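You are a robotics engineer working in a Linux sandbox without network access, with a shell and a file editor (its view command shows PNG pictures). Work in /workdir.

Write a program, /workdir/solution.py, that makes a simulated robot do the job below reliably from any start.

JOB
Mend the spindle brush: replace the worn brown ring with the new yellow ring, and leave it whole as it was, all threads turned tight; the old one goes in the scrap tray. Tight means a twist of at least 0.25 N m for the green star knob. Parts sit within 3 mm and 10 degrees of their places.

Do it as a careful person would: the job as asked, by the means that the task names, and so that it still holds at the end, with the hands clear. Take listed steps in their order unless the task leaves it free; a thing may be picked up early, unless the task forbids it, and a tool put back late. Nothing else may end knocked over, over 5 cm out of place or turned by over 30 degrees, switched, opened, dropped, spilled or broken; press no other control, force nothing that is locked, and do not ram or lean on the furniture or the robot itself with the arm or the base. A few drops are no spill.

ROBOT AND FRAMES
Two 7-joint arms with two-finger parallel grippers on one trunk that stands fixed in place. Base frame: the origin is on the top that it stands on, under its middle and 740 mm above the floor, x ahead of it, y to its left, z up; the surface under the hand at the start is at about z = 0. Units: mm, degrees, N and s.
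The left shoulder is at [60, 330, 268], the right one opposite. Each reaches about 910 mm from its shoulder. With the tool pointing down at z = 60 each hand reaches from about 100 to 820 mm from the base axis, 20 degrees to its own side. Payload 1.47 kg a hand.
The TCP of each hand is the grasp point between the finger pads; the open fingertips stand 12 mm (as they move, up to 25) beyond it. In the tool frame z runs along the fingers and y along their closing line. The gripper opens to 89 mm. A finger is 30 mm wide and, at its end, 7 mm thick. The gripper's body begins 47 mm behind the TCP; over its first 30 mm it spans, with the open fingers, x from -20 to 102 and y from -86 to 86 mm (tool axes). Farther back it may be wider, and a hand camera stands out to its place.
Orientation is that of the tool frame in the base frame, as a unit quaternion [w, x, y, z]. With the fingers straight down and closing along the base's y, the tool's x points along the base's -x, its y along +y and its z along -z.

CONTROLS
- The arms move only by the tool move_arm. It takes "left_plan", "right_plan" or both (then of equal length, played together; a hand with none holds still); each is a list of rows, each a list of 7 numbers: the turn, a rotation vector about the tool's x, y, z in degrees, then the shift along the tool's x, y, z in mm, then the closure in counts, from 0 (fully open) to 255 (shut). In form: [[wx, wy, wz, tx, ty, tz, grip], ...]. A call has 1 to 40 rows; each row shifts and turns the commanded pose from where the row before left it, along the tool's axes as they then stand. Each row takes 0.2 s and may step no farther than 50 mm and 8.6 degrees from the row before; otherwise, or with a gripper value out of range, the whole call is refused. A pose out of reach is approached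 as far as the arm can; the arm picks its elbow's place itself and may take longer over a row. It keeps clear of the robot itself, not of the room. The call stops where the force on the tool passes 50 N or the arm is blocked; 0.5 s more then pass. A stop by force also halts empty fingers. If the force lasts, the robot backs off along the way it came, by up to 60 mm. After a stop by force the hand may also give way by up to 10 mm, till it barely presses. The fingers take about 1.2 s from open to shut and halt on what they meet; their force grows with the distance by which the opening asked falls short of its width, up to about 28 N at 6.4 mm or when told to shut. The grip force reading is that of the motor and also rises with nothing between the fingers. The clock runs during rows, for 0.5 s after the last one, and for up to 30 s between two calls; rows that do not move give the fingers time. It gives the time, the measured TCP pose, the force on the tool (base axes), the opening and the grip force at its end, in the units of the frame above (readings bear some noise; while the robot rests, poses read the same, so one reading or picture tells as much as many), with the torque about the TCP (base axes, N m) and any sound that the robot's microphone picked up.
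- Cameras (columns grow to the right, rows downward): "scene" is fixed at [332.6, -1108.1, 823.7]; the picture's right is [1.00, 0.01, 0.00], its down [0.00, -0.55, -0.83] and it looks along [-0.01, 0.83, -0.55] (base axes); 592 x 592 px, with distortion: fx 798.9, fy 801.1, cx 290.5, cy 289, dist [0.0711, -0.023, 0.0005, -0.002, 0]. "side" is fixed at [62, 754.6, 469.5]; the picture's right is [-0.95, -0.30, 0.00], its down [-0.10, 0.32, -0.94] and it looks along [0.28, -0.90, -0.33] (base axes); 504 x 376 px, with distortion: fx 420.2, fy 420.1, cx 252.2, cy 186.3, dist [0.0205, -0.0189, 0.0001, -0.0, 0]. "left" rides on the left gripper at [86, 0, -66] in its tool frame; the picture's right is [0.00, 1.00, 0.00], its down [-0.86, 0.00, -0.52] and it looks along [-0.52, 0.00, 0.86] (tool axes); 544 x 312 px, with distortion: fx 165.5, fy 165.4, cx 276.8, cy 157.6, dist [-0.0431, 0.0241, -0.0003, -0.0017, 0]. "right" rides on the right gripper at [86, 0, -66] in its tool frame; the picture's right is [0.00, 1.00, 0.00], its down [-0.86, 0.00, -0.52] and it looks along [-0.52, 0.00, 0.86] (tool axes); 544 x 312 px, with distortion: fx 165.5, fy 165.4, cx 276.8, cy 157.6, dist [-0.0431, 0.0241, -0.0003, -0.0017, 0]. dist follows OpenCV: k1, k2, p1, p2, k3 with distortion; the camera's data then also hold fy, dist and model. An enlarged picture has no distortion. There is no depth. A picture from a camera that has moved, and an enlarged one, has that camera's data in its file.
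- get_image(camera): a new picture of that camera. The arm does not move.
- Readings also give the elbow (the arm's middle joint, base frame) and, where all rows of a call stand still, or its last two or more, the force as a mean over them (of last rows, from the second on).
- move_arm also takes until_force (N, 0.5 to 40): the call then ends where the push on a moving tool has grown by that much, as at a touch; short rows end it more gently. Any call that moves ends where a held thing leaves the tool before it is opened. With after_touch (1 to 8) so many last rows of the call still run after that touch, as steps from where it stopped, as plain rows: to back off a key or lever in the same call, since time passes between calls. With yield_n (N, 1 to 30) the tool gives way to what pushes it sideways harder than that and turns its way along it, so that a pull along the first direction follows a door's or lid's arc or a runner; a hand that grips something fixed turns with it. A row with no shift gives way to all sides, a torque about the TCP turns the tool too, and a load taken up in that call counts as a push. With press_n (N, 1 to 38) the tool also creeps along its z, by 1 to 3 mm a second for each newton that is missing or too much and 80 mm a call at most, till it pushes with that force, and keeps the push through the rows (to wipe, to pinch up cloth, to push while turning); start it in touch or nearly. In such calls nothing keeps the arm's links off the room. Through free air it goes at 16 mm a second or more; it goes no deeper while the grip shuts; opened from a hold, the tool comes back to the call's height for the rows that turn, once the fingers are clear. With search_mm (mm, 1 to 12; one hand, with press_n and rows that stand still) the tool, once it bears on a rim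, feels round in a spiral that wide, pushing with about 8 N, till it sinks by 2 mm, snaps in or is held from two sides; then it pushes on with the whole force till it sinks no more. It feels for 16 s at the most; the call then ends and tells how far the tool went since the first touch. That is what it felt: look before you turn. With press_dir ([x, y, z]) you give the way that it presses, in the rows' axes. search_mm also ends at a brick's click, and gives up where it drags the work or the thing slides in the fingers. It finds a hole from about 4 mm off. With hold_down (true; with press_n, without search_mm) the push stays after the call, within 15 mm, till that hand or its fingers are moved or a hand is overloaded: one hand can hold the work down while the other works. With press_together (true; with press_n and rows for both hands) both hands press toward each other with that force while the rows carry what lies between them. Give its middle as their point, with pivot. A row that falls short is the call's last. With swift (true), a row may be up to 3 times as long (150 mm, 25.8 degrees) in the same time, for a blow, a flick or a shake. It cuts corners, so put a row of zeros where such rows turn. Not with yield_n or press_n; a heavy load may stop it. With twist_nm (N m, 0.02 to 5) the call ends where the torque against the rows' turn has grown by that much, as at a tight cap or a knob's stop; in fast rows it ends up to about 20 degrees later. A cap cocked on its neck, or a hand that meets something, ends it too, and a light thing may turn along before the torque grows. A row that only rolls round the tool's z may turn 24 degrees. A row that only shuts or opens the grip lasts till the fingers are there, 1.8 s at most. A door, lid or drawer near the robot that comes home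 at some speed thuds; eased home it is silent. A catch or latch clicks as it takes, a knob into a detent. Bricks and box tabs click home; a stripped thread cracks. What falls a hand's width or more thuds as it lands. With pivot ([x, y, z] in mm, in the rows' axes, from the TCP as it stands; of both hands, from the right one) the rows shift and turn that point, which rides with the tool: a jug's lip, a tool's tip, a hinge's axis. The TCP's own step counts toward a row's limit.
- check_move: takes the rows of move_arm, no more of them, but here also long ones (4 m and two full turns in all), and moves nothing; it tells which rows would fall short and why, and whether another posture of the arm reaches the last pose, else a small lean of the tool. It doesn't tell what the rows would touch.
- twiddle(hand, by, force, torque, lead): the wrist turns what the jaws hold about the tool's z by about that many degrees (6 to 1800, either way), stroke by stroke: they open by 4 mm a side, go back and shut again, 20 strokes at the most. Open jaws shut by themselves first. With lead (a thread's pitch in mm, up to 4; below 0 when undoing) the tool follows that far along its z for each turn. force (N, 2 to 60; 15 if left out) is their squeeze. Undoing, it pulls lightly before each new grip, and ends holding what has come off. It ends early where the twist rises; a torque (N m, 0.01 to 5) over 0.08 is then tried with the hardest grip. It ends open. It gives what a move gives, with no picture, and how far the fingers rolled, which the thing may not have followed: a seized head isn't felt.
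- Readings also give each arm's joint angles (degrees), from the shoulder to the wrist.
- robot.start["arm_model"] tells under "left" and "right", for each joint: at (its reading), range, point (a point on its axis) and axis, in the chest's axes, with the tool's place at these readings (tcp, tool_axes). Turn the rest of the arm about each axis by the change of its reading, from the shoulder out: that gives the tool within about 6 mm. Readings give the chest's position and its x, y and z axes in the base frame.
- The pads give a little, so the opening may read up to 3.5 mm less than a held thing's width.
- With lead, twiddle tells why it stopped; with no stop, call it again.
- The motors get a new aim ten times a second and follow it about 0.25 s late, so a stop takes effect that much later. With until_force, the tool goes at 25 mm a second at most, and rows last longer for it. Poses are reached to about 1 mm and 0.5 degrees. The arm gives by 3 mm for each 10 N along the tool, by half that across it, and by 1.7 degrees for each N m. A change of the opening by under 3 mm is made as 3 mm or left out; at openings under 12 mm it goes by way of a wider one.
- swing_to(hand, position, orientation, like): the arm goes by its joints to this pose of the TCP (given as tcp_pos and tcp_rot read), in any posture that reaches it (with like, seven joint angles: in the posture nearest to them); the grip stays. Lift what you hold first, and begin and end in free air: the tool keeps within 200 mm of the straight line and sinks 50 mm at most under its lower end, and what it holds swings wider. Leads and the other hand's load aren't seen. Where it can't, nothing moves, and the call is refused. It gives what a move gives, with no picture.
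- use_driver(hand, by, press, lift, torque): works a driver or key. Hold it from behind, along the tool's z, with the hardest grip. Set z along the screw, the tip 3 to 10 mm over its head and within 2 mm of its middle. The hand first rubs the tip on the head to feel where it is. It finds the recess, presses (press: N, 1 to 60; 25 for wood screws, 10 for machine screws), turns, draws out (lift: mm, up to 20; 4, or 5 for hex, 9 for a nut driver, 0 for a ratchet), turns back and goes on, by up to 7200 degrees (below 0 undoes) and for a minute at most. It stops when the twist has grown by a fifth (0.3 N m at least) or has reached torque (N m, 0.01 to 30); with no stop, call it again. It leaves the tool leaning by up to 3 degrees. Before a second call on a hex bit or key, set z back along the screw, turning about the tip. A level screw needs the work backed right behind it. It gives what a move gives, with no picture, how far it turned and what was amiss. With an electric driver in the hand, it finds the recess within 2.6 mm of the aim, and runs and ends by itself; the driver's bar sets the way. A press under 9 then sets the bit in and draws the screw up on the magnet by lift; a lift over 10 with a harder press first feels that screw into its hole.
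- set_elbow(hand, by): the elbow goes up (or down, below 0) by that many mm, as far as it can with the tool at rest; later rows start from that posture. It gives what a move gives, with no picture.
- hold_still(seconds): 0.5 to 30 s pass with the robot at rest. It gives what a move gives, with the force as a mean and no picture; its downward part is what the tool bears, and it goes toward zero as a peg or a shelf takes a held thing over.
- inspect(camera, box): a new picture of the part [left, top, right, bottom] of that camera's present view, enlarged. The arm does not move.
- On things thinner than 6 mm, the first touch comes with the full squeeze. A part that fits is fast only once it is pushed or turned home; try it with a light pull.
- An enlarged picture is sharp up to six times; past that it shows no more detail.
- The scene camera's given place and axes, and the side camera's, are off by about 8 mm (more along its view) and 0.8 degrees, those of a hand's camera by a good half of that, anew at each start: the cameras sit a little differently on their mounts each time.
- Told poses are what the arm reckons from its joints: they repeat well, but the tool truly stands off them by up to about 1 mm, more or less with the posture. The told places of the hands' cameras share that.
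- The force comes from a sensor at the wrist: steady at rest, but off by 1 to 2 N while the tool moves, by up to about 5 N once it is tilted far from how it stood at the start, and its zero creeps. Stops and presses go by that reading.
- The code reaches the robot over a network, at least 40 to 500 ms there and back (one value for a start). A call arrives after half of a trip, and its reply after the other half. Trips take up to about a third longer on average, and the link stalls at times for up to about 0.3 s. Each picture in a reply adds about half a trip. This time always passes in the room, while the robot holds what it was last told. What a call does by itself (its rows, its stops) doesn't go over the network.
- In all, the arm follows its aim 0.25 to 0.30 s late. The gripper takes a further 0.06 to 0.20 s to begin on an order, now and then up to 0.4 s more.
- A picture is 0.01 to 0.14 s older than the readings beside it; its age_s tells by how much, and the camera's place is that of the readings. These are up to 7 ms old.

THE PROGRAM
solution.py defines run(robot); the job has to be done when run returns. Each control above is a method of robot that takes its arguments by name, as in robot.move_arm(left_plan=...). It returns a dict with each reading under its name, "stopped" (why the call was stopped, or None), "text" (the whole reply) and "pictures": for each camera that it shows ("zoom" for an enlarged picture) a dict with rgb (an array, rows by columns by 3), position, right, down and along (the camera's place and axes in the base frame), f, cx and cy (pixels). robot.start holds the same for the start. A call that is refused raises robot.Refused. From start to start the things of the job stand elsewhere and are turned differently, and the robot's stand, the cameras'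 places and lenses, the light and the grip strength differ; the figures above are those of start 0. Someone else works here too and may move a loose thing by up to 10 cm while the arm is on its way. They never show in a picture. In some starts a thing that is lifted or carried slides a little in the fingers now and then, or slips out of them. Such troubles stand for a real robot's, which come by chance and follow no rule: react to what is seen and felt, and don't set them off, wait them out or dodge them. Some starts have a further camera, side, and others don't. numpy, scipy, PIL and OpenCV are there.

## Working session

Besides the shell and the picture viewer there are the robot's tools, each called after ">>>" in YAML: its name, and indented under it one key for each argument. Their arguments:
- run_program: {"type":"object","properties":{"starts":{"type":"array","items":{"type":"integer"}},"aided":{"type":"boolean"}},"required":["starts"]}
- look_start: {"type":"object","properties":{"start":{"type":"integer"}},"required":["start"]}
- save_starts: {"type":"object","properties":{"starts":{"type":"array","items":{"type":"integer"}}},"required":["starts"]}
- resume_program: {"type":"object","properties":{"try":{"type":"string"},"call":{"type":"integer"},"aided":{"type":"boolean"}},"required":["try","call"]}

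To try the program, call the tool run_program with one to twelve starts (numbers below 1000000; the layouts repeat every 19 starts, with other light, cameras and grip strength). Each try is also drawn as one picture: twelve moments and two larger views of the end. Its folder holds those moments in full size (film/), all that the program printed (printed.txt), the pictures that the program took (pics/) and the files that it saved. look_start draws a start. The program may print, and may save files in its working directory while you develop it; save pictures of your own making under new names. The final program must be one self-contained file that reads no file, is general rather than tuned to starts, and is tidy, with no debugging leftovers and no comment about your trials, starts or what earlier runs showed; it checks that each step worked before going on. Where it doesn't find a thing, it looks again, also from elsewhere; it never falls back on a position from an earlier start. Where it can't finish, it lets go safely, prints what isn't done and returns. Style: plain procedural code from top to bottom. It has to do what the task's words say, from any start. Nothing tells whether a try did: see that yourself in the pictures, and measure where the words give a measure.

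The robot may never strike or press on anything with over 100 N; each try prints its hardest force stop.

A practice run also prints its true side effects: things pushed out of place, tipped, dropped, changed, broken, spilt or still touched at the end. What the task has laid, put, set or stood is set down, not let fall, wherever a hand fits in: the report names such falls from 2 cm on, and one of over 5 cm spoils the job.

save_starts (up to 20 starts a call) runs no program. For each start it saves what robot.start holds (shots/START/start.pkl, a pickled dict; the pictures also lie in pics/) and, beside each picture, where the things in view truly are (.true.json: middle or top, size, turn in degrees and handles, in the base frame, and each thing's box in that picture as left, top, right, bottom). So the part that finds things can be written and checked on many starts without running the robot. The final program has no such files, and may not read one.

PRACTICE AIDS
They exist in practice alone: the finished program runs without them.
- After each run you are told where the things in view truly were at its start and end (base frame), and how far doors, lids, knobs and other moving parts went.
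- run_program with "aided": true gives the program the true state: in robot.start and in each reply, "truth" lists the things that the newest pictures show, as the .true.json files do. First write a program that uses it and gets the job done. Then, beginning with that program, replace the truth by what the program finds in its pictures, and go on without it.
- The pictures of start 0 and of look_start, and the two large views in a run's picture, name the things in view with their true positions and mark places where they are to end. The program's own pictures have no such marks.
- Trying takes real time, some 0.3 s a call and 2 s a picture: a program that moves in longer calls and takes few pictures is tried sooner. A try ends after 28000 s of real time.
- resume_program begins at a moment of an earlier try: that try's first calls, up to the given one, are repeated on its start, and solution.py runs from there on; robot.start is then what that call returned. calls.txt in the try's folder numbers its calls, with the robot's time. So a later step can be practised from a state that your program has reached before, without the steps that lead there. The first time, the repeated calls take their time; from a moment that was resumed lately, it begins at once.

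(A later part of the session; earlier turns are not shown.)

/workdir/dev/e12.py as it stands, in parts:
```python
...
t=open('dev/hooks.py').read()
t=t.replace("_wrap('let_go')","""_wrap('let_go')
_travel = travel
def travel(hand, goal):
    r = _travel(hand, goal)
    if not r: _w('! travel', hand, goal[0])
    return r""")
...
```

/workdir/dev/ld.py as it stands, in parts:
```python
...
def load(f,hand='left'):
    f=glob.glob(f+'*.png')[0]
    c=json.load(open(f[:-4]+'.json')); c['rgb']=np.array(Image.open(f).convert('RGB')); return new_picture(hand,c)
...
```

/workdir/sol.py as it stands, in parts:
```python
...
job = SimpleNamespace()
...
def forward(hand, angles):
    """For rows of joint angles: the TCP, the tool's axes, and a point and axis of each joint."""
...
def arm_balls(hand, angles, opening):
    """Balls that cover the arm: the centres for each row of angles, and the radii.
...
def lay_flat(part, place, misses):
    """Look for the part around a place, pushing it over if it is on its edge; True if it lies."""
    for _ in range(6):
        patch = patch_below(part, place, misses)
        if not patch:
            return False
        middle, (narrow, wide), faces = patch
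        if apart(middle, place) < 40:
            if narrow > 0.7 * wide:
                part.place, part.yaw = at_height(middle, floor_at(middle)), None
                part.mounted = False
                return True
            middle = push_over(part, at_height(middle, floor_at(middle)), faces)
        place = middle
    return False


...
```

>>> run_program:
  starts: [48,37,42,38,35,51]
  aided: true

```text
start 48: the program ran to its end; ended at 1278 s after 550 calls; force stops 0; side effects: none; picture: runs/033_start48/film.png
truly, at the start (base frame, mm): black ring middle [223.0, 30.0, 32.0], turned -90.0 degrees; red spacer middle [223.0, 30.0, 45.0], turned -90.0 degrees; black ring middle [223.0, 30.0, 58.0], turned -90.0 degrees; red spacer middle [223.0, 30.0, 71.0], turned -90.0 degrees; yellow ring middle [152.0, -139.0, 8.0], turned 95.0 degrees; red spacer middle [223.0, 30.0, 97.0], turned -90.0 degrees; white ring middle [223.0, 30.0, 110.0], turned -90.0 degrees; red spacer middle [223.0, 30.0, 123.0], turned -90.0 degrees; white ring middle [223.0, 30.0, 136.0], turned -90.0 degrees; silver flange middle [223.0, 30.0, 149.0], turned -90.0 degrees; green star knob middle [223.0, 30.0, 164.0], turned -90.0 degrees; worn brown ring middle [223.0, 30.0, 84.0], turned -90.0 degrees; brush scrap top [250.0, 315.0, 4.0], turned -87.0 degrees; leaflet middle [585.0, 125.0, 133.0], turned -86.0 degrees; scrap tray middle [250.0, 315.0, 15.0], turned -87.0 degrees
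truly, at the end (base frame, mm): black ring middle [223.0, 30.0, 32.0], turned -90.0 degrees; red spacer middle [223.0, 30.0, 45.0], turned -90.0 degrees; black ring middle [223.0, 30.0, 58.0], turned -90.0 degrees; red spacer middle [223.0, 29.0, 71.0], turned -90.0 degrees; yellow ring middle [223.0, 30.0, 84.0], turned 180.0 degrees; red spacer middle [223.0, 29.0, 97.0], turned -90.0 degrees; white ring middle [223.0, 30.0, 110.0], turned 0.0 degrees; red spacer middle [223.0, 30.0, 123.0], turned 55.0 degrees; white ring middle [223.0, 30.0, 136.0], turned -90.0 degrees; silver flange middle [224.0, 30.0, 149.0], turned 29.0 degrees; green star knob middle [223.0, 30.0, 164.0], turned 90.0 degrees; worn brown ring middle [252.0, 311.0, 12.0], turned -30.0 degrees; brush scrap top [250.0, 315.0, 4.0], turned -87.0 degrees
The brush is mended and the worn ring is in the scrap tray.

start 37: the program ran to its end; ended at 1004 s after 526 calls; force stops 0; side effects: none; picture: runs/033_start37/film.png
truly, at the start (base frame, mm): black ring middle [223.0, 130.0, 32.0], turned -90.0 degrees; black ring middle [223.0, 130.0, 58.0], turned -90.0 degrees; yellow ring middle [250.0, -26.0, 8.0], turned 57.0 degrees; white ring middle [223.0, 130.0, 110.0], turned -90.0 degrees; white ring middle [223.0, 130.0, 136.0], turned -90.0 degrees; silver flange middle [223.0, 130.0, 149.0], turned -90.0 degrees; green star knob middle [223.0, 130.0, 164.0], turned -90.0 degrees; worn brown ring middle [223.0, 130.0, 84.0], turned -90.0 degrees; brush scrap top [250.0, 415.0, 4.0], turned -87.0 degrees; leaflet middle [508.0, 230.0, 133.0], turned -104.0 degrees; scrap tray middle [250.0, 415.0, 15.0], turned -87.0 degrees
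truly, at the end (base frame, mm): black ring middle [223.0, 130.0, 32.0], turned -90.0 degrees; black ring middle [223.0, 130.0, 58.0], turned -90.0 degrees; yellow ring middle [223.0, 130.0, 84.0], turned 0.0 degrees; white ring middle [223.0, 130.0, 110.0], turned -91.0 degrees; white ring middle [223.0, 130.0, 136.0], turned -177.0 degrees; silver flange middle [223.0, 129.0, 149.0], turned 81.0 degrees; green star knob middle [223.0, 130.0, 164.0], turned -31.0 degrees; worn brown ring middle [249.0, 418.0, 12.0], turned -45.0 degrees; brush scrap top [250.0, 415.0, 4.0], turned -87.0 degrees
The brush is mended and the worn ring is in the scrap tray.

start 42: the program ran to its end; ended at 409 s after 207 calls; force stops 0; side effects: brush flange on the floor; picture: runs/033_start42/film.png
truly, at the start (base frame, mm): black ring middle [173.0, 130.0, 32.0], turned -90.0 degrees; red spacer middle [173.0, 130.0, 45.0], turned -90.0 degrees; black ring middle [173.0, 130.0, 58.0], turned -90.0 degrees; red spacer middle [173.0, 130.0, 71.0], turned -90.0 degrees; yellow ring middle [236.0, 42.0, 8.0], turned 146.0 degrees; red spacer middle [173.0, 130.0, 97.0], turned -90.0 degrees; white ring middle [173.0, 130.0, 110.0], turned -90.0 degrees; red spacer middle [173.0, 130.0, 123.0], turned -90.0 degrees; white ring middle [173.0, 130.0, 136.0], turned -90.0 degrees; silver flange middle [173.0, 130.0, 149.0], turned -90.0 degrees; green star knob middle [173.0, 130.0, 164.0], turned -90.0 degrees; worn brown ring middle [173.0, 130.0, 84.0], turned -90.0 degrees; brush scrap top [200.0, 415.0, 4.0], turned -87.0 degrees
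truly, at the end (base frame, mm): black ring middle [173.0, 130.0, 32.0], turned -90.0 degrees; red spacer middle [173.0, 130.0, 45.0], turned -90.0 degrees; black ring middle [173.0, 130.0, 58.0], turned -90.0 degrees; red spacer middle [173.0, 130.0, 71.0], turned -90.0 degrees; yellow ring middle [236.0, 42.0, 8.0], turned 146.0 degrees; red spacer middle [280.0, -57.0, 5.0], turned -120.0 degrees; white ring middle [328.0, 279.0, 8.0], turned -90.0 degrees; red spacer middle [327.0, 15.0, 5.0], turned -120.0 degrees; white ring middle [183.0, -33.0, 8.0], turned -90.0 degrees; silver flange middle [681.0, -2878.0, -721.0], turned -90.0 degrees; green star knob middle [304.0, 112.0, 10.0], turned -56.0 degrees; worn brown ring middle [173.0, 130.0, 84.0], turned -90.0 degrees; brush scrap top [200.0, 415.0, 4.0], turned -87.0 degrees
Stopped: the flange is lost.
Not done: the brown ring is not in the scrap tray; the yellow ring is not on the spindle; the brush is not whole; the knob is not tight.

start 38: the program ran to its end; ended at 569 s after 303 calls; force stops 0; side effects: none; picture: runs/033_start38/film.png
truly, at the start (base frame, mm): black ring middle [223.0, -120.0, 32.0], turned -90.0 degrees; black ring middle [223.0, -120.0, 58.0], turned -90.0 degrees; red spacer middle [223.0, -120.0, 71.0], turned -90.0 degrees; yellow ring middle [201.0, -216.0, 8.0], turned -39.0 degrees; red spacer middle [223.0, -120.0, 97.0], turned -90.0 degrees; white ring middle [223.0, -120.0, 110.0], turned -90.0 degrees; red spacer middle [223.0, -120.0, 123.0], turned -90.0 degrees; white ring middle [223.0, -120.0, 136.0], turned -90.0 degrees; silver flange middle [223.0, -120.0, 149.0], turned -90.0 degrees; green star knob middle [223.0,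 -120.0, 164.0], turned -90.0 degrees; worn brown ring middle [223.0, -120.0, 84.0], turned -90.0 degrees; brush scrap top [250.0, 165.0, 4.0], turned -87.0 degrees; leaflet middle [574.0, -201.0, 133.0], turned -94.0 degrees
truly, at the end (base frame, mm): black ring middle [223.0, -120.0, 32.0], turned -90.0 degrees; black ring middle [223.0, -120.0, 58.0], turned -90.0 degrees; red spacer middle [223.0, -120.0, 71.0], turned -90.0 degrees; yellow ring middle [300.0, -267.0, 8.0], turned -70.0 degrees; red spacer middle [367.0, -253.0, 5.0], turned -135.0 degrees; white ring middle [376.0, -32.0, 8.0], turned -150.0 degrees; red spacer middle [378.0, -178.0, 5.0], turned -150.0 degrees; white ring middle [375.0, -342.0, 8.0], turned -136.0 degrees; silver flange middle [384.0, -228.0, 19.0], turned 60.0 degrees; green star knob middle [263.0, 4.0, 10.0], turned -106.0 degrees; worn brown ring middle [223.0, -120.0, 84.0], turned -90.0 degrees; brush scrap top [250.0, 165.0, 4.0], turned -87.0 degrees; leaflet middle [574.0, -201.0, 133.0], turned -94.0 degrees; scrap tray middle [250.0, 165.0, 15.0], turned -87.0 degrees
Stopped: there is no room to lay the flange flat.
Not done: the brown ring is not in the scrap tray; the yellow ring is not on the spindle; the brush is not whole; the knob is not tight.

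start 35: the program ran to its end; ended at 1004 s after 492 calls; force stops 0; side effects: none; picture: runs/033_start35/film.png
truly, at the start (base frame, mm): black ring middle [223.0, 80.0, 32.0], turned -90.0 degrees; black ring middle [223.0, 80.0, 58.0], turned -90.0 degrees; red spacer middle [223.0, 80.0, 71.0], turned -90.0 degrees; yellow ring middle [232.0, -274.0, 8.0], turned 52.0 degrees; red spacer middle [223.0, 80.0, 97.0], turned -90.0 degrees; white ring middle [223.0, 80.0, 110.0], turned -90.0 degrees; red spacer middle [223.0, 80.0, 123.0], turned -90.0 degrees; white ring middle [223.0, 80.0, 136.0], turned -90.0 degrees; silver flange middle [223.0, 80.0, 149.0], turned -90.0 degrees; green star knob middle [223.0, 80.0, 164.0], turned -90.0 degrees; worn brown ring middle [223.0, 80.0, 84.0], turned -90.0 degrees; brush scrap top [250.0, 365.0, 4.0], turned -87.0 degrees; leaflet middle [544.0, 184.0, 133.0], turned -98.0 degrees; scrap tray middle [250.0, 365.0, 15.0], turned -87.0 degrees
truly, at the end (base frame, mm): black ring middle [223.0, 80.0, 32.0], turned -90.0 degrees; black ring middle [223.0, 80.0, 58.0], turned -90.0 degrees; red spacer middle [223.0, 80.0, 71.0], turned -90.0 degrees; yellow ring middle [223.0, 80.0, 84.0], turned 1.0 degrees; red spacer middle [223.0, 80.0, 97.0], turned -90.0 degrees; white ring middle [223.0, 80.0, 110.0], turned -180.0 degrees; red spacer middle [223.0, 80.0, 123.0], turned -155.0 degrees; white ring middle [223.0, 80.0, 136.0], turned 90.0 degrees; silver flange middle [222.0, 80.0, 149.0], turned 51.0 degrees; green star knob middle [223.0, 80.0, 164.0], turned -32.0 degrees; worn brown ring middle [248.0, 368.0, 12.0], turned -45.0 degrees; brush scrap top [250.0, 365.0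, 4.0], turned -87.0 degrees
The brush is mended and the worn ring is in the scrap tray.

start 51: the program ran to its end; ended at 981 s after 461 calls; force stops 0; side effects: none; picture: runs/033_start51/film.png
truly, at the start (base frame, mm): black ring middle [285.0, 252.0, 32.0], turned -135.0 degrees; black ring middle [285.0, 252.0, 58.0], turned -135.0 degrees; yellow ring middle [79.0, 93.0, 8.0], turned 31.0 degrees; white ring middle [285.0, 252.0, 110.0], turned -135.0 degrees; white ring middle [285.0, 252.0, 136.0], turned -135.0 degrees; silver flange middle [285.0, 252.0, 149.0], turned -135.0 degrees; green star knob middle [285.0, 252.0, 164.0], turned -135.0 degrees; worn brown ring middle [285.0, 252.0, 84.0], turned -135.0 degrees; brush scrap top [506.0, 435.0, 4.0], turned -132.0 degrees; leaflet middle [395.0, 37.0, 133.0], turned -138.0 degrees
truly, at the end (base frame, mm): black ring middle [285.0, 252.0, 32.0], turned -135.0 degrees; black ring middle [285.0, 253.0, 58.0], turned -135.0 degrees; red spacer middle [285.0, 253.0, 71.0], turned -135.0 degrees; yellow ring middle [285.0, 252.0, 84.0], turned -45.0 degrees; red spacer middle [285.0, 252.0, 97.0], turned -150.0 degrees; white ring middle [285.0, 252.0, 109.0], turned -135.0 degrees; red spacer middle [285.0, 252.0, 122.0], turned -43.0 degrees; white ring middle [402.0, 572.0, 8.0], turned 5.0 degrees; silver flange middle [345.0, 153.0, 5.0], turned -1.0 degrees; green star knob middle [364.0, 208.0, 10.0], turned -121.0 degrees; worn brown ring middle [505.0, 438.0, 12.0], turned -120.0 degrees; brush scrap top [506.0, 435.0, 4.0], turned -132.0 degrees; scrap tray middle [506.0, 435.0, 15.0], turned -132.0 degrees
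Stopped: the upper white ring cannot be laid down.
Not done: the brush is not whole; the knob is not tight.
```

```bash
cd /workdir; for s in 48 37 35 38 51; do echo "== $s"; sed -n '/#### DROP/,$p' runs/033_start$s/log.txt | grep "####\|patch_below\|> push_over\|turn_over\|set_knob\|! \|> search\|on_spindle =\|= False\|left the tool" | grep -v "spot.*False\|knob_is_free" | cut -c1-190 | sed 's/  */ /g; s/upper //g; s/patch_below/pb/' | head -45; done
```

```text
== 48
 386.8 #### DROP flange [372.8 27.3 0. ] 60 -8.674227770909155
 398.2 < pb flange [372.6 27.7 243. ] () = ([395.6 66.7 10. ],(40.00,40.00),90.00) [('silver ', [395.0, 67.0, 5.0], -28.0, 0)]
 406.2 < pb flange [395.6 66.7 10. ] () = ([394.8 68.1 10. ],(40.25,41.14),63.43) [('silver ', [395.0, 67.0, 5.0], -28.0, 0)]
 430.9 #### DROP white ring [284. 149.6 0. ] 60 -14.692564704881278
 441.7 < pb white ring [283.3 149.7 243.1] () = ([325.8 173.7 16. ],(56.00,57.00),90.00) [('white r', [377.0, -56.0, 8.0], -30.0, 0), ('white r', [326.0, 174.0, 8.0], -46.
 450.1 < pb white ring [325.8 173.7 16. ] () = ([325.3 174.7 16. ],(55.00,56.00),0.00) [('white r', [377.0, -56.0, 8.0], -30.0, 0), ('white r', [326.0, 174.0, 8.0], -46.0
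 477.2 #### DROP spacer [ 98.8 -40.4 0. ] 120 -11.415383955038294
 485.0 < pb spacer [106.4 -44.8 243.2] () = ([ 99.3 -41.1 10. ],(29.67,29.84),30.96) [('red spa', [401.0, 112.0, 5.0], -30.0, 0), ('red spa', [99.0, -41.0, 5.0], 45.0, 0)]
 505.8 #### DROP knob [304.6 -58.9 0. ] 215 -25.928908675271543
 515.4 < pb knob [304.8 -58.6 243.1] () = ([365.8 77.9 20. ],(25.00,44.00),90.00) [('green s', [366.0, 89.0, 12.0], 177.0, 8)]
 521.1 < pb knob [365.8 77.9 20. ] () = ([365.6 89.7 20. ],(38.27,42.16),146.31) [('green s', [366.0, 89.0, 12.0], 177.0, 8)]
 544.5 #### DROP yellow ring [ 303.7 -119.1 0. ] 60 -7.15005889202687
 556.0 < pb yellow ring [ 303.4 -119. 243.3] () = ([327.6 -82.9 16. ],(52.87,55.78),104.04) [('yellow ', [327.0, -83.0, 8.0], 150.0, 0)]
 559.4 < pb yellow ring [327.6 -82.9 16. ] () = ([327.6 -82.4 16. ],(53.00,54.00),90.00) [('yellow ', [327.0, -83.0, 8.0], 150.0, 0)]
 601.1 #### DROP flange [248.4 -88.1 0. ] 120 -26.827977503983504
 612.1 < pb flange [248.2 -87.2 243.1] () = ([240.7 -93.2 10. ],(40.00,41.00),90.00) [('silver ', [241.0, -93.0, 5.0], 14.0, 180)]
 645.6 #### DROP knob [352.5 58.5 0. ] 215 -9.81682332916148
 658.7 < pb knob [352.6 58.8 243.4] () = ([332.4 -24.4 20. ],(37.48,41.01),45.00) [('green s', [331.0, -26.0, 10.0], -161.0, 180)]
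 662.4 < pb knob [332.4 -24.4 20. ] () = ([331. -26.8 20. ],(37.62,41.58),171.87) [('green s', [331.0, -26.0, 10.0], -161.0, 180)]
 849.6 . 371 mo l [101.1 -44.6 165. ] F [-0.2 0.6 0.7] Mz -0.01 w 0.0 J 72 14 6 111 9 89 -165 stopped in row 10 (left hand): the held thing left the tool; the commanded pose is now the 
 858.3 < pb spacer [101.1 -44.6 243. ] () = ([ 146.1 -122.1 10. ],(29.00,30.00),90.00) [('red spa', [146.0, -123.0, 5.0], 46.0, 0)]
 861.9 < pb spacer [ 146.1 -122.1 10. ] () = ([ 146.1 -122.6 10. ],(29.00,30.00),90.00) [('red spa', [146.0, -123.0, 5.0], 46.0, 0)]
 874.7 . 386 mo l [ 149.6 -120.7 97.6] F [-0.4 1.7 0.6] Mz 0.14 w 0.0 J 62 10 4 132 51 46 -122 stopped in row 5 (left hand): the held thing left the tool; the commanded pose is now th
 883.4 < pb spacer [ 149.4 -121. 243. ] () = ([ 156.4 -116.5 10. ],(29.00,30.00),90.00) [('red spa', [156.0, -116.0, 5.0], 56.0, 0)]
1016.1 < set_knob_on_stud = -0.20 
1016.1 > turn_over knob
1122.4 < set_knob_on_stud = 7.20 
== 37
 312.8 #### DROP flange [436.5 -66.7 0. ] 215 0.8123701747499652
 319.9 < pb flange [436.6 -66.6 242.9] () = None [('silver ', [262.0, -93.0, 5.0], 2.0, 0)]
 319.9 < lay_flat = False 
 319.9 > search flange left ()
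 326.1 < pb flange [262.5 -92.5 0. ] () = ([263.6 -91.1 10. ],(35.36,41.33),49.40) [('silver ', [262.0, -93.0, 5.0], 2.0, 0)]
 353.5 #### DROP white ring [ 406.6 -123.3 0. ] 60 -12.898136734690809
 364.7 < pb white ring [ 406.4 -122.8 242.7] () = ([ 364.4 -146.3 16. ],(55.86,57.28),45.00) [('white r', [224.0, -138.0, 8.0], -153.0, 0), ('white r', [363.0, -146.0, 8
 367.1 < pb white ring [ 364.4 -146.3 16. ] () = ([ 363.9 -146.3 16. ],(56.00,57.00),90.00) [('white r', [224.0, -138.0, 8.0], -153.0, 0), ('white r', [363.0, -146.0, 8
 380.4 #### DROP spacer [ 153.9 -103.7 0. ] 60 -32.52513742742691
 386.3 < pb spacer [160.9 -99.4 242.6] () = ([ 146.7 -105.1 10. ],(30.08,30.22),74.05) [('red spa', [320.0, -126.0, 5.0], -130.0, 0), ('red spa', [146.0, -105.0, 5.0], -1
 402.7 #### DROP knob [181.7 -18.3 0. ] 60 0.7103221480451083
 411.6 < pb knob [181.1 -17.8 242.8] () = ([214.9 -13. 20. ],(38.21,39.50),137.49) [('green s', [215.0, -12.0, 16.0], -108.0, 45)]
 432.7 #### DROP yellow ring [ 482.2 -108.8 0. ] 60 -26.11107403147909
 443.9 < pb yellow ring [ 483.5 -109.4 242.9] () = ([ 472.1 -110.9 16. ],(15.13,53.33),29.74) [('yellow ', [473.0, -111.0, 28.0], -61.0, 90)]
 443.9 > push_over yellow ring [ 472.1 -110.9 0. ] 29.74
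 463.5 < pb yellow ring [496. -97.3 0. ] () = ([504.7 -96.2 16. ],(52.87,52.87),75.96) [('yellow ', [504.0, -96.0, 8.0], -60.0, 180)]
 482.5 #### DROP flange [443.8 -57.8 0. ] 120 4.192384768797034
 490.8 < pb flange [443.8 -58. 242.6] () = ([ 301.3 -115.5 10. ],(15.00,39.00),180.00) [('silver ', [292.0, -116.0, 10.0], 76.0, 165)]
 497.2 < pb flange [ 301.3 -115.5 10. ] () = ([ 291.4 -114.6 10. ],(38.90,41.74),108.43) [('silver ', [292.0, -116.0, 10.0], 76.0, 165)]
 521.0 #### DROP knob [200. -29.8 0. ] 215 -27.844419935993756
 528.3 < pb knob [200.2 -29.7 243.4] () = None [('green s', [197.0, -246.0, 19.0], -94.0, 90)]
 528.3 < lay_flat = False 
 528.3 > search knob left ()
 531.6 < pb knob [ 196. -253.5 0. ] () = ([ 196.9 -246.2 20. ],(21.58,42.17),172.87) [('green s', [197.0, -246.0, 19.0], -94.0, 90)]
 531.6 > push_over knob [ 196.9 -246.2 0. ] 172.87
 562.5 < pb knob [ 216.8 -248.7 0. ] () = ([ 228.8 -248.2 20. ],(38.00,41.00),180.00) [('green s', [229.0, -248.0, 10.0], -94.0, 0)]
 867.0 < set_knob_on_stud = 7.00 
== 35
 329.7 #### DROP flange [328.3 61.6 0. ] 120 -20.461418239926104
 340.6 < pb flange [326.5 54.3 242.8] () = ([325.3 62.6 10. ],(40.31,41.01),135.00) [('silver ', [324.0, 63.0, 5.0], -60.0, 0)]
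 358.5 #### DROP white ring [346.5 139.8 0. ] 215 -30.558833632572743
 366.3 < pb white ring [346.8 139.8 242.8] () = ([345. 118.6 16. ],(55.54,56.75),75.96) [('white r', [232.0, -105.0, 8.0], -150.0, 0), ('white r', [344.0, 118.0, 8.0], -4
 383.8 #### DROP spacer [ 115.5 -104.7 0. ] 215 2.286987477527461
 391.7 < pb spacer [ 115.9 -104.7 243. ] () = ([209.8 -71.9 10. ],(16.01,31.53),75.96) [('red spa', [208.0, 208.0, 5.0], -90.0, 0), ('red spa', [207.0, -72.0, 14.0], 167.
 394.9 < pb spacer [209.8 -71.9 10. ] () = ([207.9 -73.5 10. ],(13.53,30.59),78.69) [('red spa', [208.0, 208.0, 5.0], -90.0, 0), ('red spa', [207.0, -72.0, 14.0], 167.0, 
 394.9 > push_over spacer [207.9 -73.5 0. ] 78.69
 428.6 < pb spacer [210.7 -59.7 0. ] () = ([213.2 -54.2 10. ],(29.00,29.00),90.00) [('red spa', [208.0, 208.0, 5.0], -90.0, 0), ('red spa', [213.0, -53.0, 5.0], 152.0, 0
 445.5 #### DROP knob [293.1 -23.7 0. ] 120 -0.6994308041725503
 459.0 < pb knob [292.8 -23.8 243.6] () = ([321.3 -95.3 20. ],(37.00,41.00),180.00) [('green s', [323.0, -97.0, 10.0], 148.0, 180)]
 462.0 < pb knob [321.3 -95.3 20. ] () = ([322.8 -96.8 20. ],(37.00,41.00),0.00) [('green s', [323.0, -97.0, 10.0], 148.0, 180)]
 486.4 #### DROP yellow ring [132.5 -60. 0. ] 120 -8.502237985735825
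 495.0 < pb yellow ring [132.3 -60.1 243.2] () = ([195.8 -46.6 16. ],(53.00,55.00),90.00) [('yellow ', [195.0, -46.0, 8.0], 80.0, 0)]
 498.1 < pb yellow ring [195.8 -46.6 16. ] () = ([195.8 -46.6 16. ],(53.74,53.74),45.00) [('yellow ', [195.0, -46.0, 8.0], 80.0, 0)]
 519.4 #### DROP flange [334.4 16.4 0. ] 120 -30.28553424762518
 532.7 < pb flange [337.9 15. 243.6] () = ([339.9 28. 10. ],(40.00,40.00),90.00) [('silver ', [341.0, 28.0, 5.0], 66.0, 180)]
 551.9 #### DROP knob [309.9 -69.5 0. ] 60 -28.169975627550087
 562.3 < pb knob [309.6 -69.8 242.6] () = ([294.7 -69.5 20. ],(21.91,42.49),26.57) [('green s', [296.0, -69.0, 19.0], 115.0, 90)]
 562.3 > push_over knob [294.7 -69.5 0. ] 26.57
 594.7 < pb knob [312.6 -60.6 0. ] () = ([327.1 -54.6 20. ],(38.00,41.00),90.00) [('green s', [328.0, -55.0, 10.0], 115.0, 0)]
 860.8 < set_knob_on_stud = 6.90 
== 38
 327.2 #### DROP flange [ 291.3 -297.4 0. ] 60 -25.003043026533405
 333.6 < pb flange [ 295.3 -290.9 241.9] () = ([ 283.2 -295.6 10. ],(10.56,31.56),107.35) [('silver ', [284.0, -295.0, 20.0], -164.0, 90)]
 333.6 > push_over flange [ 283.2 -295.6 0. ] 107.35
 355.0 < pb flange [ 289.1 -314.7 0. ] () = ([ 292.4 -317.6 10. ],(37.64,38.74),105.95) [('silver ', [292.0, -317.0, 5.0], -89.0, 0)]
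 370.7 #### DROP white ring [ 312.1 -229.1 0. ] 120 -0.6701407665909969
 378.6 < pb white ring [ 311.9 -229.3 243.6] () = ([ 374.9 -340.3 16. ],(56.00,56.00),90.00) [('white r', [376.0, -32.0, 8.0], -150.0, 0), ('white r', [375.0, -342.0, 8.
 382.7 < pb white ring [ 374.9 -340.3 16. ] () = ([ 375.4 -342.3 16. ],(54.00,55.00),90.00) [('white r', [376.0, -32.0, 8.0], -150.0, 0), ('white r', [375.0, -342.0, 8.
 398.3 #### DROP spacer [ 361.9 -151.5 0. ] 60 -7.935981667864326
 408.0 < pb spacer [ 361.3 -151.3 243. ] () = ([ 378.2 -177.1 10. ],(26.64,29.68),132.88) [('red spa', [400.0, -200.0, 5.0], -150.0, 0), ('red spa', [378.0, -178.0, 5.0]
 424.8 #### DROP knob [289.8 14. 0. ] 60 -21.90249860774304
 437.0 < pb knob [289.7 14.1 243.4] () = ([292. -5.5 20. ],(21.26,42.71),160.35) [('green s', [292.0, -5.0, 19.0], -109.0, 90)]
 437.0 > push_over knob [292. -5.5 0. ] 160.35
 476.2 < pb knob [273.1 1.2 0. ] () = ([263.3 3.2 20. ],(37.36,41.48),105.95) [('green s', [263.0, 4.0, 10.0], -106.0, 180)]
 497.9 #### DROP yellow ring [ 314.5 -220.4 0. ] 215 -15.858341684194187
 505.1 < pb yellow ring [ 314.3 -220.4 243.2] () = ([ 301.3 -267.4 16. ],(52.00,54.00),180.00) [('yellow ', [300.0, -267.0, 8.0], -70.0, 0)]
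 512.5 < pb yellow ring [ 301.3 -267.4 16. ] () = ([ 300.1 -267.6 16. ],(52.33,53.03),135.00) [('yellow ', [300.0, -267.0, 8.0], -70.0, 0)]
 530.1 #### DROP flange [391.8 88.6 0. ] 215 3.212836657820972
 537.2 < pb flange [391.7 88.5 242.6] () = None [('silver ', [384.0, -228.0, 19.0], 60.0, 90)]
 537.2 < lay_flat = False 
 537.2 > search flange right ()
 549.8 < search = False 
 555.3 < on_spindle = False 
 561.3 < pb flange [591.7 88.5 242.6] () = ([592.2 6.5 10. ],(4.00,39.00),90.00) [('silver ', [384.0, -228.0, 19.0], 60.0, 90)]
 564.9 < pb flange [592.2 6.5 10. ] () = ([591.7 8. 10. ],(7.00,39.00),90.00) [('silver ', [384.0, -228.0, 19.0], 60.0, 90)]
 564.9 > push_over flange [591.7 8. 0. ] 90.00
 564.9 ! push_over RuntimeError('there is no room to lay the flange flat')
 564.9 ! lay_flat RuntimeError('there is no room to lay the flange flat')
 564.9 ! look_for RuntimeError('there is no room to lay the flange flat')
== 51
 358.4 #### DROP flange [284.1 384.3 0. ] 215 -25.876808393355105
 367.4 < pb flange [283.9 384.3 242.9] () = ([326.9 322.8 10. ],(37.00,40.00),90.00) [('silver ', [328.0, 322.0, 5.0], -47.0, 0)]
 370.5 < pb flange [326.9 322.8 10. ] () = ([327.4 322.8 10. ],(38.00,39.00),90.00) [('silver ', [328.0, 322.0, 5.0], -47.0, 0)]
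 394.6 #### DROP white ring [211.7 120.7 0. ] 215 -5.064796569830165
 401.8 < pb white ring [211.3 121.3 242.8] () = None [('white r', [328.0, 496.0, 8.0], -135.0, 0), ('white r', [57.0, -52.0, 8.0], -109.0, 180)]
 401.8 < lay_flat = False 
 401.8 > search white ring left ()
 410.0 < pb white ring [ 58.5 -48. 0. ] () = None [('white r', [328.0, 496.0, 8.0], -135.0, 0), ('white r', [57.0, -52.0, 8.0], -109.0, 180)]
 410.0 < lay_flat = False 
 438.5 #### DROP spacer [207.3 141.5 0. ] 120 0.45797004115662787
 448.4 < pb spacer [207.4 141.5 243.7] () = ([144.7 49.8 10. ],(29.70,30.41),135.00) [('red spa', [328.0, 591.0, 5.0], -135.0, 0), ('red spa', [145.0, 49.0, 5.0], 108.0, 
 456.0 < pb spacer [144.7 49.8 10. ] () = ([145. 49.7 10. ],(29.07,29.96),26.57) [('red spa', [328.0, 591.0, 5.0], -135.0, 0), ('red spa', [145.0, 49.0, 5.0], 108.0, 1
 478.5 #### DROP knob [211.1 121. 0. ] 215 1.2283767672906691
 486.6 < pb knob [211. 121.4 243.4] () = ([ 74. 232.9 20. ],(26.00,37.00),0.00) [('green s', [63.0, 238.0, 10.0], -138.0, 0)]
 495.2 < pb knob [ 74. 232.9 20. ] () = ([ 63. 237.4 20. ],(39.00,40.00),90.00) [('green s', [63.0, 238.0, 10.0], -138.0, 0)]
 517.2 #### DROP yellow ring [294.8 408.4 0. ] 60 -1.0347160233112902
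 530.6 < pb yellow ring [294.6 408.4 242.9] () = ([276.1 447.9 16. ],(53.00,53.00),90.00) [('yellow ', [276.0, 449.0, 8.0], 143.0, 0)]
 538.8 < pb yellow ring [276.1 447.9 16. ] () = ([275.8 449.2 16. ],(52.33,53.03),45.00) [('yellow ', [276.0, 449.0, 8.0], 143.0, 0)]
 559.3 #### DROP flange [209.1 145.3 0. ] 215 -18.925249566493846
 568.2 < pb flange [209.3 145.5 243.3] () = ([341.3 153.5 10. ],(34.00,38.00),180.00) [('silver ', [345.0, 153.0, 5.0], -1.0, 0)]
 576.8 < pb flange [341.3 153.5 10. ] () = ([344.3 154. 10. ],(38.00,39.00),180.00) [('silver ', [345.0, 153.0, 5.0], -1.0, 0)]
 599.6 #### DROP knob [413.4 305. 0. ] 215 -78.1737959920147
 609.2 < pb knob [424.1 305. 246.1] () = ([364.1 211. 20. ],(40.00,42.00),90.00) [('green s', [364.0, 208.0, 10.0], -121.0, 0)]
 612.5 < pb knob [364.1 211. 20. ] () = ([363.1 209. 20. ],(38.00,40.00),90.00) [('green s', [364.0, 208.0, 10.0], -121.0, 0)]
 884.8 < set_down = False 
 898.9 < set_down = False 
 912.5 < set_down = False 
 923.8 < set_down = False 
 923.8 ! lay_aside RuntimeError('the white ring cannot be laid down')
 923.8 ! put_on RuntimeError('the white ring cannot be laid down')
 935.3 < set_down = False 
 948.6 < set_down = False 
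 961.0 < set_down = False 
 973.5 < set_down = False 
 973.5 ! lay_aside RuntimeError('the white ring cannot be laid down')
```

```bash
cd /workdir && awk '$1>845 && $1<926' runs/033_start51/log.txt | grep -v "> rest\|likeness" | cut -c1-175 | sed 's/  */ /g'
```

```text
 845.7 . 399 sw l [ 65.6 -54.8 320.1] F [-0.2 0.1 0.4] Mz 0.0 w 48.3 J 66 24 6 83 29 128 -145 
 846.9 . 400 sw l [ 64.7 -54.4 239.3] F [ 0. -0.1 0.5] Mz -0.01 w 48.3 J 68 27 4 91 26 118 -152 
 848.6 . 401 mo l [ 65.7 -56.3 137.2] F [-0.2 0.2 0.6] Mz 0.0 w 75.3 J 69 35 4 96 24 106 -157 stopped in row 5 (left hand): the arm was blocked (forearm on something outs
 848.6 < choose_grip upper white ring [ 58.5 -48. 0. ] ((left,_,35),(left,_,35),(right,_,35),(left,_,-30)) = (left,-50,-32) 
 852.3 . 402 mo l [ 65.7 -55.8 243.2] F [-0.2 -0.3 0.8] Mz -0.05 w 75.3 J 67 27 6 91 26 118 -151 
 853.9 . 403 sw l [ 66.2 -56.4 320.4] F [-0.1 0. 0.4] Mz -0.01 w 75.3 J 68 24 4 82 29 128 -146 
 858.3 . 404 sw l [ 60.3 -49.9 319.9] F [ 0. -0.1 0.3] Mz -0.02 w 75.3 J 81 3 -2 98 16 106 30 
 859.7 . 405 sw l [ 59.7 -49.9 241.7] F [0.1 0. 0.2] Mz 0.0 w 75.3 J 80 5 -1 109 15 94 27 
 861.4 . 406 mo l [ 59.9 -50. 135.9] F [ 0.1 -0.2 0.4] Mz -0.01 w 75.3 J 80 12 1 119 16 79 23 
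 861.4 . 407 inspect
 861.4 < fit_edges pic white [ 56.5 -52. 0. ] 5 0 = ([ 55.6 -51.2 0. ],-18.50,0.74) ERR [-1.4 0.8 0. ] yaw -109.0 tilt 180
 861.4 < measure pic upper white ring [ 58.5 -48. 0. ] 35 = ([ 55.6 -51.2 0. ],-18.50) 
 861.4 < choose_grip upper white ring [ 55.6 -51.2 0. ] ((left,[ 27. 117. 207. 297.],35),(left,[-50],-32)) = (left,-50,-32) 
 863.7 . 408 mo l [ 57.3 -53.3 57. ] F [ 0.1 -0.2 0.2] Mz -0.02 w 75.3 J 79 21 2 121 17 68 21 
 865.7 . 409 mo l [ 57.3 -53.6 27.2] F [0. 0.1 0.4] Mz 0.0 w 75.3 J 79 24 3 121 17 64 20 
 865.7 < lower left [ 57. -52.9 26.9] _ 8 = 0.27 
 867.9 . 410 mo l [ 57.4 -53.6 27.4] F [0. 0. 0.8] Mz -0.01 w 55.5 J 79 24 3 121 17 63 20 
 871.8 . 411 mo l [ 57.6 -53.1 243. ] F [0.2 0. 0.1] Mz 0.0 w 55.2 J 76 5 4 108 15 94 28 
 871.8 > lay_aside left
 871.8 < choose_grip upper white ring [304. 376. 0.] ((left,[ 60 90 120],-32)) = (left,90,-32) 
 871.8 < free_place upper white ring left (-32) left = ([304. 376. 0.],90) 
 871.8 > set_down [304. 376. 0.] 90
 873.4 . 412 sw l [ 57.5 -53.3 320.2] F [-0.1 0. -0.1] Mz -0.02 w 55.2 J 75 4 5 98 16 106 31 
 875.5 . 413 sw l [305.8 137.7 335. ] F [0. 0. 0.1] Mz 0.0 w 55.2 J 20 -15 1 116 21 103 41 
 877.7 . 414 sw l [303.9 379.1 320.3] F [ 0.5 0.3 -0.1] Mz -0.03 w 55.2 J -36 -34 -1 135 25 99 53 
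 879.0 . 415 sw l [304.5 378.8 242.6] F [-0.2 -0.2 0.3] Mz 0.01 w 55.2 J -36 -33 0 146 26 87 48 
 881.5 . 416 mo l [303.9 378.4 63.4] F [0. 0. 0.2] Mz 0.0 w 55.2 J -32 -10 1 160 35 53 32 
 883.5 . 417 mo l [303.9 378.3 43.3] F [-0.1 -0.1 0.1] Mz 0.01 w 55.2 J -32 -5 1 160 37 49 29 stopped in row 6 (left hand): the force on the tool changed by as much as 
 884.8 . 418 mo l [304.2 378.8 43.2] F [-0.2 0.1 0.8] Mz 0.01 w 55.2 J -32 -5 1 160 37 49 29 stopped in row 2 (left hand): the force on the tool changed by as much as 
 884.8 < lower left [304. 379. 35.4] _ 4 = 7.80 
 884.8 < set_down = False 
 884.8 < choose_grip upper white ring [184. 136. 0.] ((left,[-90 0 210 240],-32)) = (left,0,-32) 
 884.8 < free_place upper white ring left (-32) left = ([184. 136. 0.],0) 
 884.8 > set_down [184. 136. 0.] 0
 888.9 . 419 mo l [303.4 378.3 243.3] F [-0.2 0. -0.2] Mz 0.0 w 55.2 J -34 -33 -2 146 25 87 49 
 891.0 . 420 sw l [281.2 235.8 242.8] F [0.1 0. 0.2] Mz -0.01 w 55.2 J 1 -30 -1 144 22 90 41 
 892.8 . 421 sw l [187.2 135.6 242.7] F [0.1 0.1 0.1] Mz 0.0 w 55.2 J 36 -28 1 141 19 93 33 
 895.3 . 422 mo l [187. 135.9 63.2] F [ 0. -0.1 0.3] Mz -0.01 w 55.2 J 36 -7 4 156 24 59 22 
 897.4 . 423 mo l [187.7 135.5 42.7] F [0. 0. 0.2] Mz 0.0 w 55.2 J 36 -3 4 156 25 54 20 stopped in row 6 (left hand): the force on the tool changed by as much as was a
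 898.9 . 424 mo l [187.9 135.6 42.3] F [0.3 0.2 1.1] Mz -0.01 w 55.2 J 36 -2 4 156 25 54 20 stopped in row 2 (left hand): the force on the tool changed by as much as was
 898.9 < lower left [187. 136. 35.4] _ 4 = 6.90 
 898.9 < set_down = False 
 898.9 < choose_grip upper white ring [256. 424. 0.] ((left,[-60 -30 0 30 60 90 120],-32)) = (left,90,-32) 
 898.9 < free_place upper white ring left (-32) left = ([256. 424. 0.],90) 
 898.9 > set_down [256. 424. 0.] 90
 902.8 . 425 mo l [187.5 136. 243.4] F [0.3 0.1 0.1] Mz 0.0 w 55.2 J 34 -28 3 141 19 93 32 
 904.8 . 426 sw l [277.7 271.6 242.7] F [ 0. -0.2 0.2] Mz -0.01 w 55.2 J -8 -30 1 143 20 93 35 
 906.6 . 427 sw l [255.6 426.9 243.1] F [ 0.1 0. -0.1] Mz -0.02 w 55.2 J -48 -33 -1 145 20 93 38 
 909.1 . 428 mo l [256.1 426.5 63.4] F [ 0.2 -0.2 0.1] Mz -0.02 w 55.2 J -45 -11 -1 160 26 57 25 
 911.2 . 429 mo l [256.2 426.6 41.7] F [ 0.1 -0.1 0.4] Mz -0.01 w 55.2 J -44 -6 -1 161 28 53 22 stopped in row 6 (left hand): the force on the tool changed by as much a
 912.5 . 430 mo l [256.4 427. 41.7] F [0. 0.1 1. ] Mz -0.01 w 55.2 J -44 -6 -1 161 28 53 22 stopped in row 2 (left hand): the force on the tool changed by as much as w
 912.5 < lower left [256. 427. 35.4] _ 4 = 6.30 
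 912.5 < set_down = False 
 912.5 < choose_grip upper white ring [328. 448. 0.] ((left,[-90 -60 60 90 120 150 240],-32)) = (left,90,-32) 
 912.5 < free_place upper white ring left (-32) left = ([328. 448. 0.],90) 
 912.5 > set_down [328. 448. 0.] 90
 916.4 . 431 mo l [255.6 426.5 242.5] F [-0.1 0. 0.1] Mz 0.0 w 55.2 J -46 -33 -3 145 19 92 38 
 917.9 . 432 sw l [328.4 450.4 242.6] F [ 0.1 -0.2 0.2] Mz -0.01 w 55.2 J -42 -18 0 134 23 87 41 
 920.4 . 433 mo l [327.8 450.4 63.7] F [ 0. -0.1 0.2] Mz 0.0 w 55.2 J -40 1 0 147 29 57 28 
 922.6 . 434 mo l [328.2 450.8 41.1] F [0. 0. 0.2] Mz -0.01 w 55.2 J -40 5 0 148 31 54 26 stopped in row 6 (left hand): the force on the tool changed by as much as was
 923.8 . 435 mo l [328.4 451.2 40.7] F [-0.1 0.1 0.7] Mz 0.0 w 55.2 J -40 5 0 147 31 53 26 stopped in row 2 (left hand): the force on the tool changed by as much as wa
 923.8 < lower left [328. 451. 35.4] _ 4 = 5.30 
 923.8 < set_down = False 
 923.8 ! lay_aside RuntimeError('the upper white ring cannot be laid down')
 923.8 ! put_on RuntimeError('the upper white ring cannot be laid down')
 923.8 > let_go
```

View /workdir/runs/033_start51/film.png

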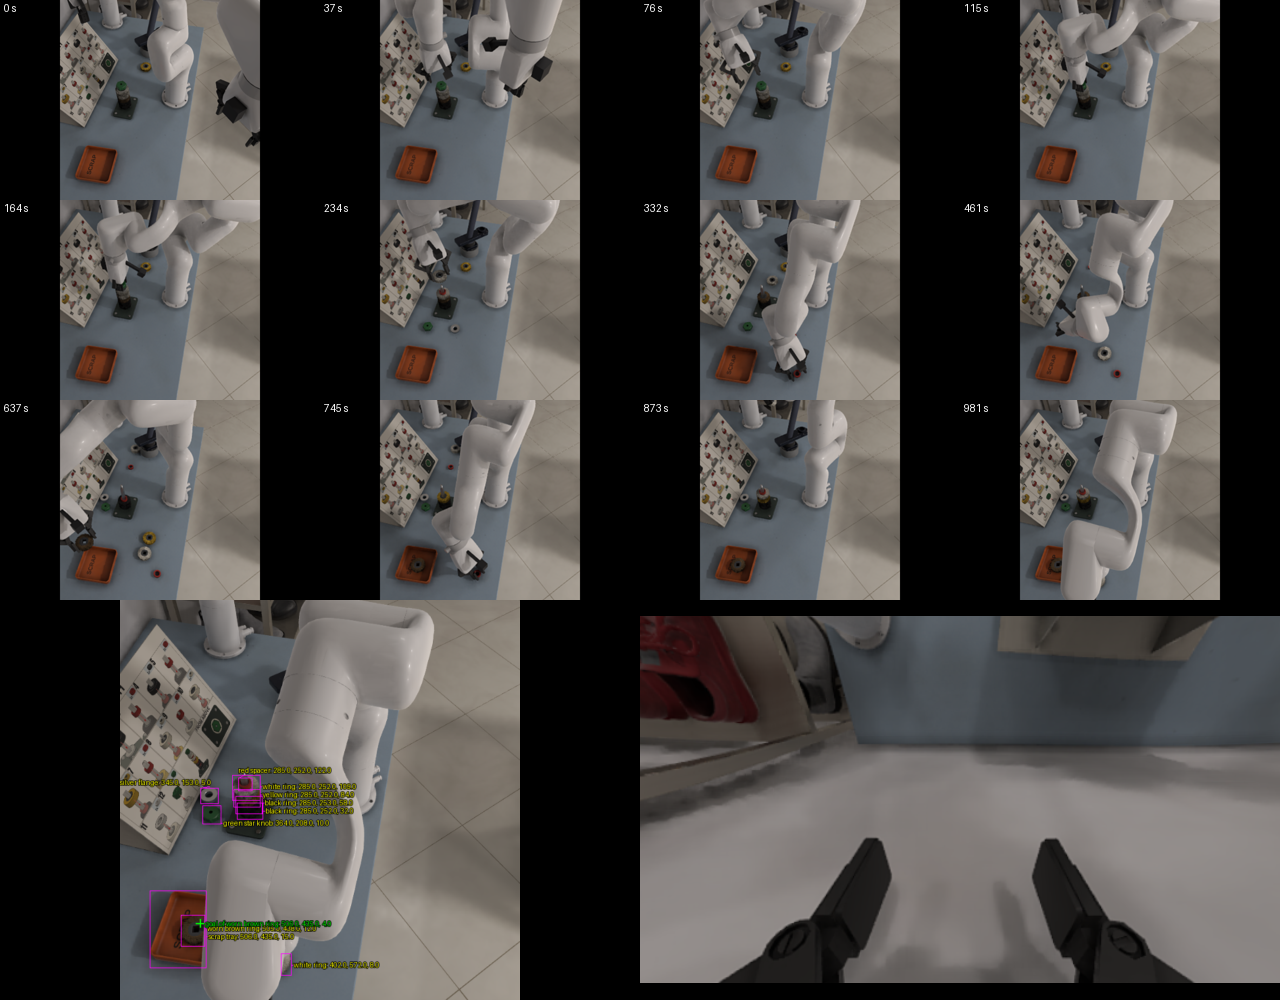

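```bash
cd /workdir && grep -h "blocked" runs/03[23]*/log.txt | cut -c1-260; sed -n 1,25p dev/t17.py; awk '$1>825 && $1<846' runs/033_start51/log.txt | grep -v "> rest\|likeness" | cut -c1-175 | sed 's/  */ /g'
```

```text
 330.1   . 176 mo l [359.3 -34.   98.2] F [1.2 0.  0. ] Mz -0.01 w 75.2 J 38 47 4 75 18 104 -157 stopped in row 5 (left hand): the arm was blocked (forearm on something outside); the commanded pose is now th
 432.7  . 232 mo l [ 483.4 -110.    77. ] F [ 1.   0.2 -0.1] Mz -0.04 w 55.6 J 38 45 0 79 26 69 56 stopped in row 6 (left hand): the arm was blocked (forearm on something outside); the commanded pose is now th
 848.6    . 401 mo l [ 65.7 -56.3 137.2] F [-0.2  0.2  0.6] Mz 0.0 w 75.3 J 69 35 4 96 24 106 -157 stopped in row 5 (left hand): the arm was blocked (forearm on something outside); the commanded pose is now th
import sys,pickle,json; sys.path.insert(0,'/workdir')
import sol; from sol import *
from PIL import Image
np.set_printoptions(precision=1,suppress=True,linewidth=250)
def pic(f,hand):
    d=json.load(open(f+'.json')); d['rgb']=np.array(Image.open(f+'.png').convert('RGB')); return new_picture(hand,d)
if __name__=='__main__':
  st,a=pickle.load(open('runs/017_start32/state_237_put_on.pkl','rb')); vars(job).update(st); job.reading={}
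  part=a[0]
  for inner in (9,8):
    SIZES['spacer']=(28,10,inner)
    for f in ('291','297'):
        p=pic('runs/021_start32/pics/%s_zoom'%f,'left'); pl,sc=likeness(p,part,np.array([145,374.5,0]),35)
        print(inner,sc.max(),pl[sc.argmax()],fit_edges(p,'spacer',pl[sc.argmax()],5))
    for f,h in (('288_left','left'),('294_left','left'),('300_left','left'),('303_left','left'),('307_right','right'),('311_left','left'),('322_left','left')):
        p=pic('runs/021_start32/pics/'+f,h); pl,sc=likeness(p,part,np.array([250.,0,0]),700); near=apart(pl,(146,377))<20; far=~near&(room_at(pl)>5)
        print(inner,f,'%.2f'%sc[near].max(),pl[near][sc[near].argmax()],'else %.2f'%sc[far].max(),pl[far][sc[far].argmax()])
 825.7 . 392 mo l [285.1 247.5 209.7] F [-0.3 0.1 0.6] Mz -0.05 w 27.3 J 46 -27 -2 147 -25 86 143 
 828.9 . 393 mo l [285.3 247.7 152.9] F [-0.3 0.1 0.3] Mz -0.04 w 27.3 J 45 -21 -2 153 -26 76 146 
 828.9 < lower left [285. 248.2 152.8] _ 8 = 0.10 
 830.9 . 394 mo l [285.3 247.4 147.5] F [-0.5 0. 1. ] Mz -0.05 w 27.3 J 45 -20 -2 153 -26 75 147 stopped in row 6 (left hand): the force on the tool changed by as much 
 832.3 . 395 mo l [285.3 247.3 147.5] F [-0.4 0.1 1.1] Mz -0.04 w 27.3 J 45 -20 -2 153 -26 75 147 stopped in row 3 (left hand): the force on the tool changed by as much 
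 832.3 < lower left [285. 248.2 141.8] _ 5 = 5.70 
 833.7 . 396 mo l [285.3 247.3 147.4] F [-0.3 -0.1 0.4] Mz -0.04 w 48.3 J 45 -20 -2 153 -26 75 147 
 836.0 . 397 mo l [285. 247.8 242.9] F [0. 0. 0.1] Mz -0.03 w 48.3 J 44 -29 1 143 -24 92 140 
 836.0 < slide_on = True 
 836.0 > put_on upper white ring
 836.0 > take upper white ring 
 836.0 < choose_grip upper white ring [ 58.5 -48. 0. ] ((left,_,35),(left,_,35),(right,_,35),(left,_,-30)) = (left,135,62) 
 839.1 . 398 sw l [285.7 247.4 319.7] F [-0.2 -0.4 0.2] Mz -0.03 w 48.3 J 43 -30 3 132 -23 103 134 
 845.7 . 399 sw l [ 65.6 -54.8 320.1] F [-0.2 0.1 0.4] Mz 0.0 w 48.3 J 66 24 6 83 29 128 -145 
```

```bash
cd /workdir && grep -l "blocked" runs/*/log.txt; grep -h "blocked" runs/0[12]*/log.txt | cut -c1-200; cat > /tmp/t.py <<'E'
import sys,pickle; sys.path.insert(0,'/workdir')
from sol import *
np.set_printoptions(precision=0,suppress=True,linewidth=250)
import glob
st=pickle.load(open(glob.glob('shots/*/start.pkl')[0],'rb'))
job.robot=SimpleNamespace(start=st)
for J in ([38,47,4,75,18,104,-157],[38,45,0,79,26,69,56],[35,45,1,79,26,70,54],[38,43,2,81,26,68,56],[69,35,4,96,24,106,-157]):
    c,r=arm_balls('left',np.array([J],float),60); t,f,p,a=forward('left',np.array([J],float))
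    print(J,t[0]); print([ (np.round(x).astype(int).tolist()) for x in c[0,5:16]])
E
python3 /tmp/t.py; grep -h -B4 "blocked" runs/03[23]*/log.txt | grep "choose_grip\|set_down\|take" | cut -c1-200
```

```text
runs/021_start32/log.txt
runs/033_start37/log.txt
runs/033_start51/log.txt
 523.4      . 31 sw r [ 314.6 -165.7  444.6] F [ 0.3  0.  -0.2] Mz 0.02 w 75.2 J 24 -40 0 119 11 89 -23 stopped (right hand): the arm was blocked (upper arm on something outside); the commanded pose i
 524.6      . 32 sw r [ 317.2 -163.8  441.3] F [ 0.2  0.  -0.1] Mz 0.03 w 75.2 J 24 -40 0 120 12 88 -25 stopped (right hand): the arm was blocked (upper arm on something outside); the commanded pose i
 527.0      . 34 sw r [ 323.5 -160.4  479.7] F [ 0.1  0.  -0.5] Mz 0.01 w 75.2 J 21 -40 0 116 16 87 -32 stopped (right hand): the arm was blocked (upper arm on something outside); the commanded pose i
 540.7      . 41 sw r [ 296.8 -245.2  455.2] F [ 0.1  0.3 -0.6] Mz 0.01 w 75.2 J 30 -38 0 112 -10 105 27 stopped (right hand): the arm was blocked (upper arm on something outside); the commanded pose 
 543.9      . 43 sw r [ 300.6 -259.3  462.3] F [ 0.   0.4 -0.8] Mz 0.02 w 75.2 J 31 -38 -1 112 -13 106 34 stopped (right hand): the arm was blocked (upper arm on something outside); the commanded pose
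 547.2      . 45 sw r [ 299.4 -281.9  488.7] F [ 0.1  0.1 -0.6] Mz 0.01 w 75.2 J 31 -38 0 108 -18 109 44 stopped (right hand): the arm was blocked (upper arm on something outside); the commanded pose 
[38, 47, 4, 75, 18, 104, -157] [354. -40. 103.]
[[181, 235, 411], [195, 199, 442], [255, 173, 430], [297, 222, 426], [360, 164, 465], [368, 102, 438], [390, 56, 410], [427, 21, 378], [465, -13, 346], [491, -66, 321], [513, -30, 308]]
[38, 45, 0, 79, 26, 69, 56] [ 479. -111.   70.]
[[177, 238, 417], [190, 203, 448], [252, 179, 438], [292, 231, 438], [358, 173, 473], [369, 114, 442], [393, 70, 412], [432, 39, 378], [471, 9, 344], [502, -41, 319], [518, -3, 303]]
[35, 45, 1, 79, 26, 70, 54] [491. -94.  72.]
[[182, 245, 417], [196, 210, 448], [260, 189, 438], [297, 242, 437], [365, 187, 472], [379, 128, 442], [404, 85, 412], [444, 55, 378], [484, 26, 345], [517, -22, 319], [531, 16, 303]]
[38, 43, 2, 81, 26, 68, 56] [ 465. -123.   81.]
[[173, 242, 422], [185, 207, 455], [247, 182, 447], [288, 232, 445], [352, 174, 480], [362, 113, 450], [384, 68, 420], [421, 36, 387], [459, 4, 353], [489, -47, 328], [506, -10, 311]]
[69, 35, 4, 96, 24, 106, -157] [ 67. -56. 135.]
[[103, 217, 440], [94, 186, 477], [132, 132, 478], [194, 151, 475], [218, 64, 500], [191, 12, 465], [183, -34, 430], [195, -78, 391], [208, -122, 352], [203, -177, 320], [237, -154, 305]]
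 326.1  > take upper white ring 
 326.1   < choose_grip upper white ring [352. -32.   0.] ((left,_,50),(left,_,35),(right,_,35),(left,_,-30)) = (left,165,50) 
 424.0   < choose_grip yellow ring [ 472. -128.    0.] ((left,[ 0 30],50)) = (left,30,50) 
```

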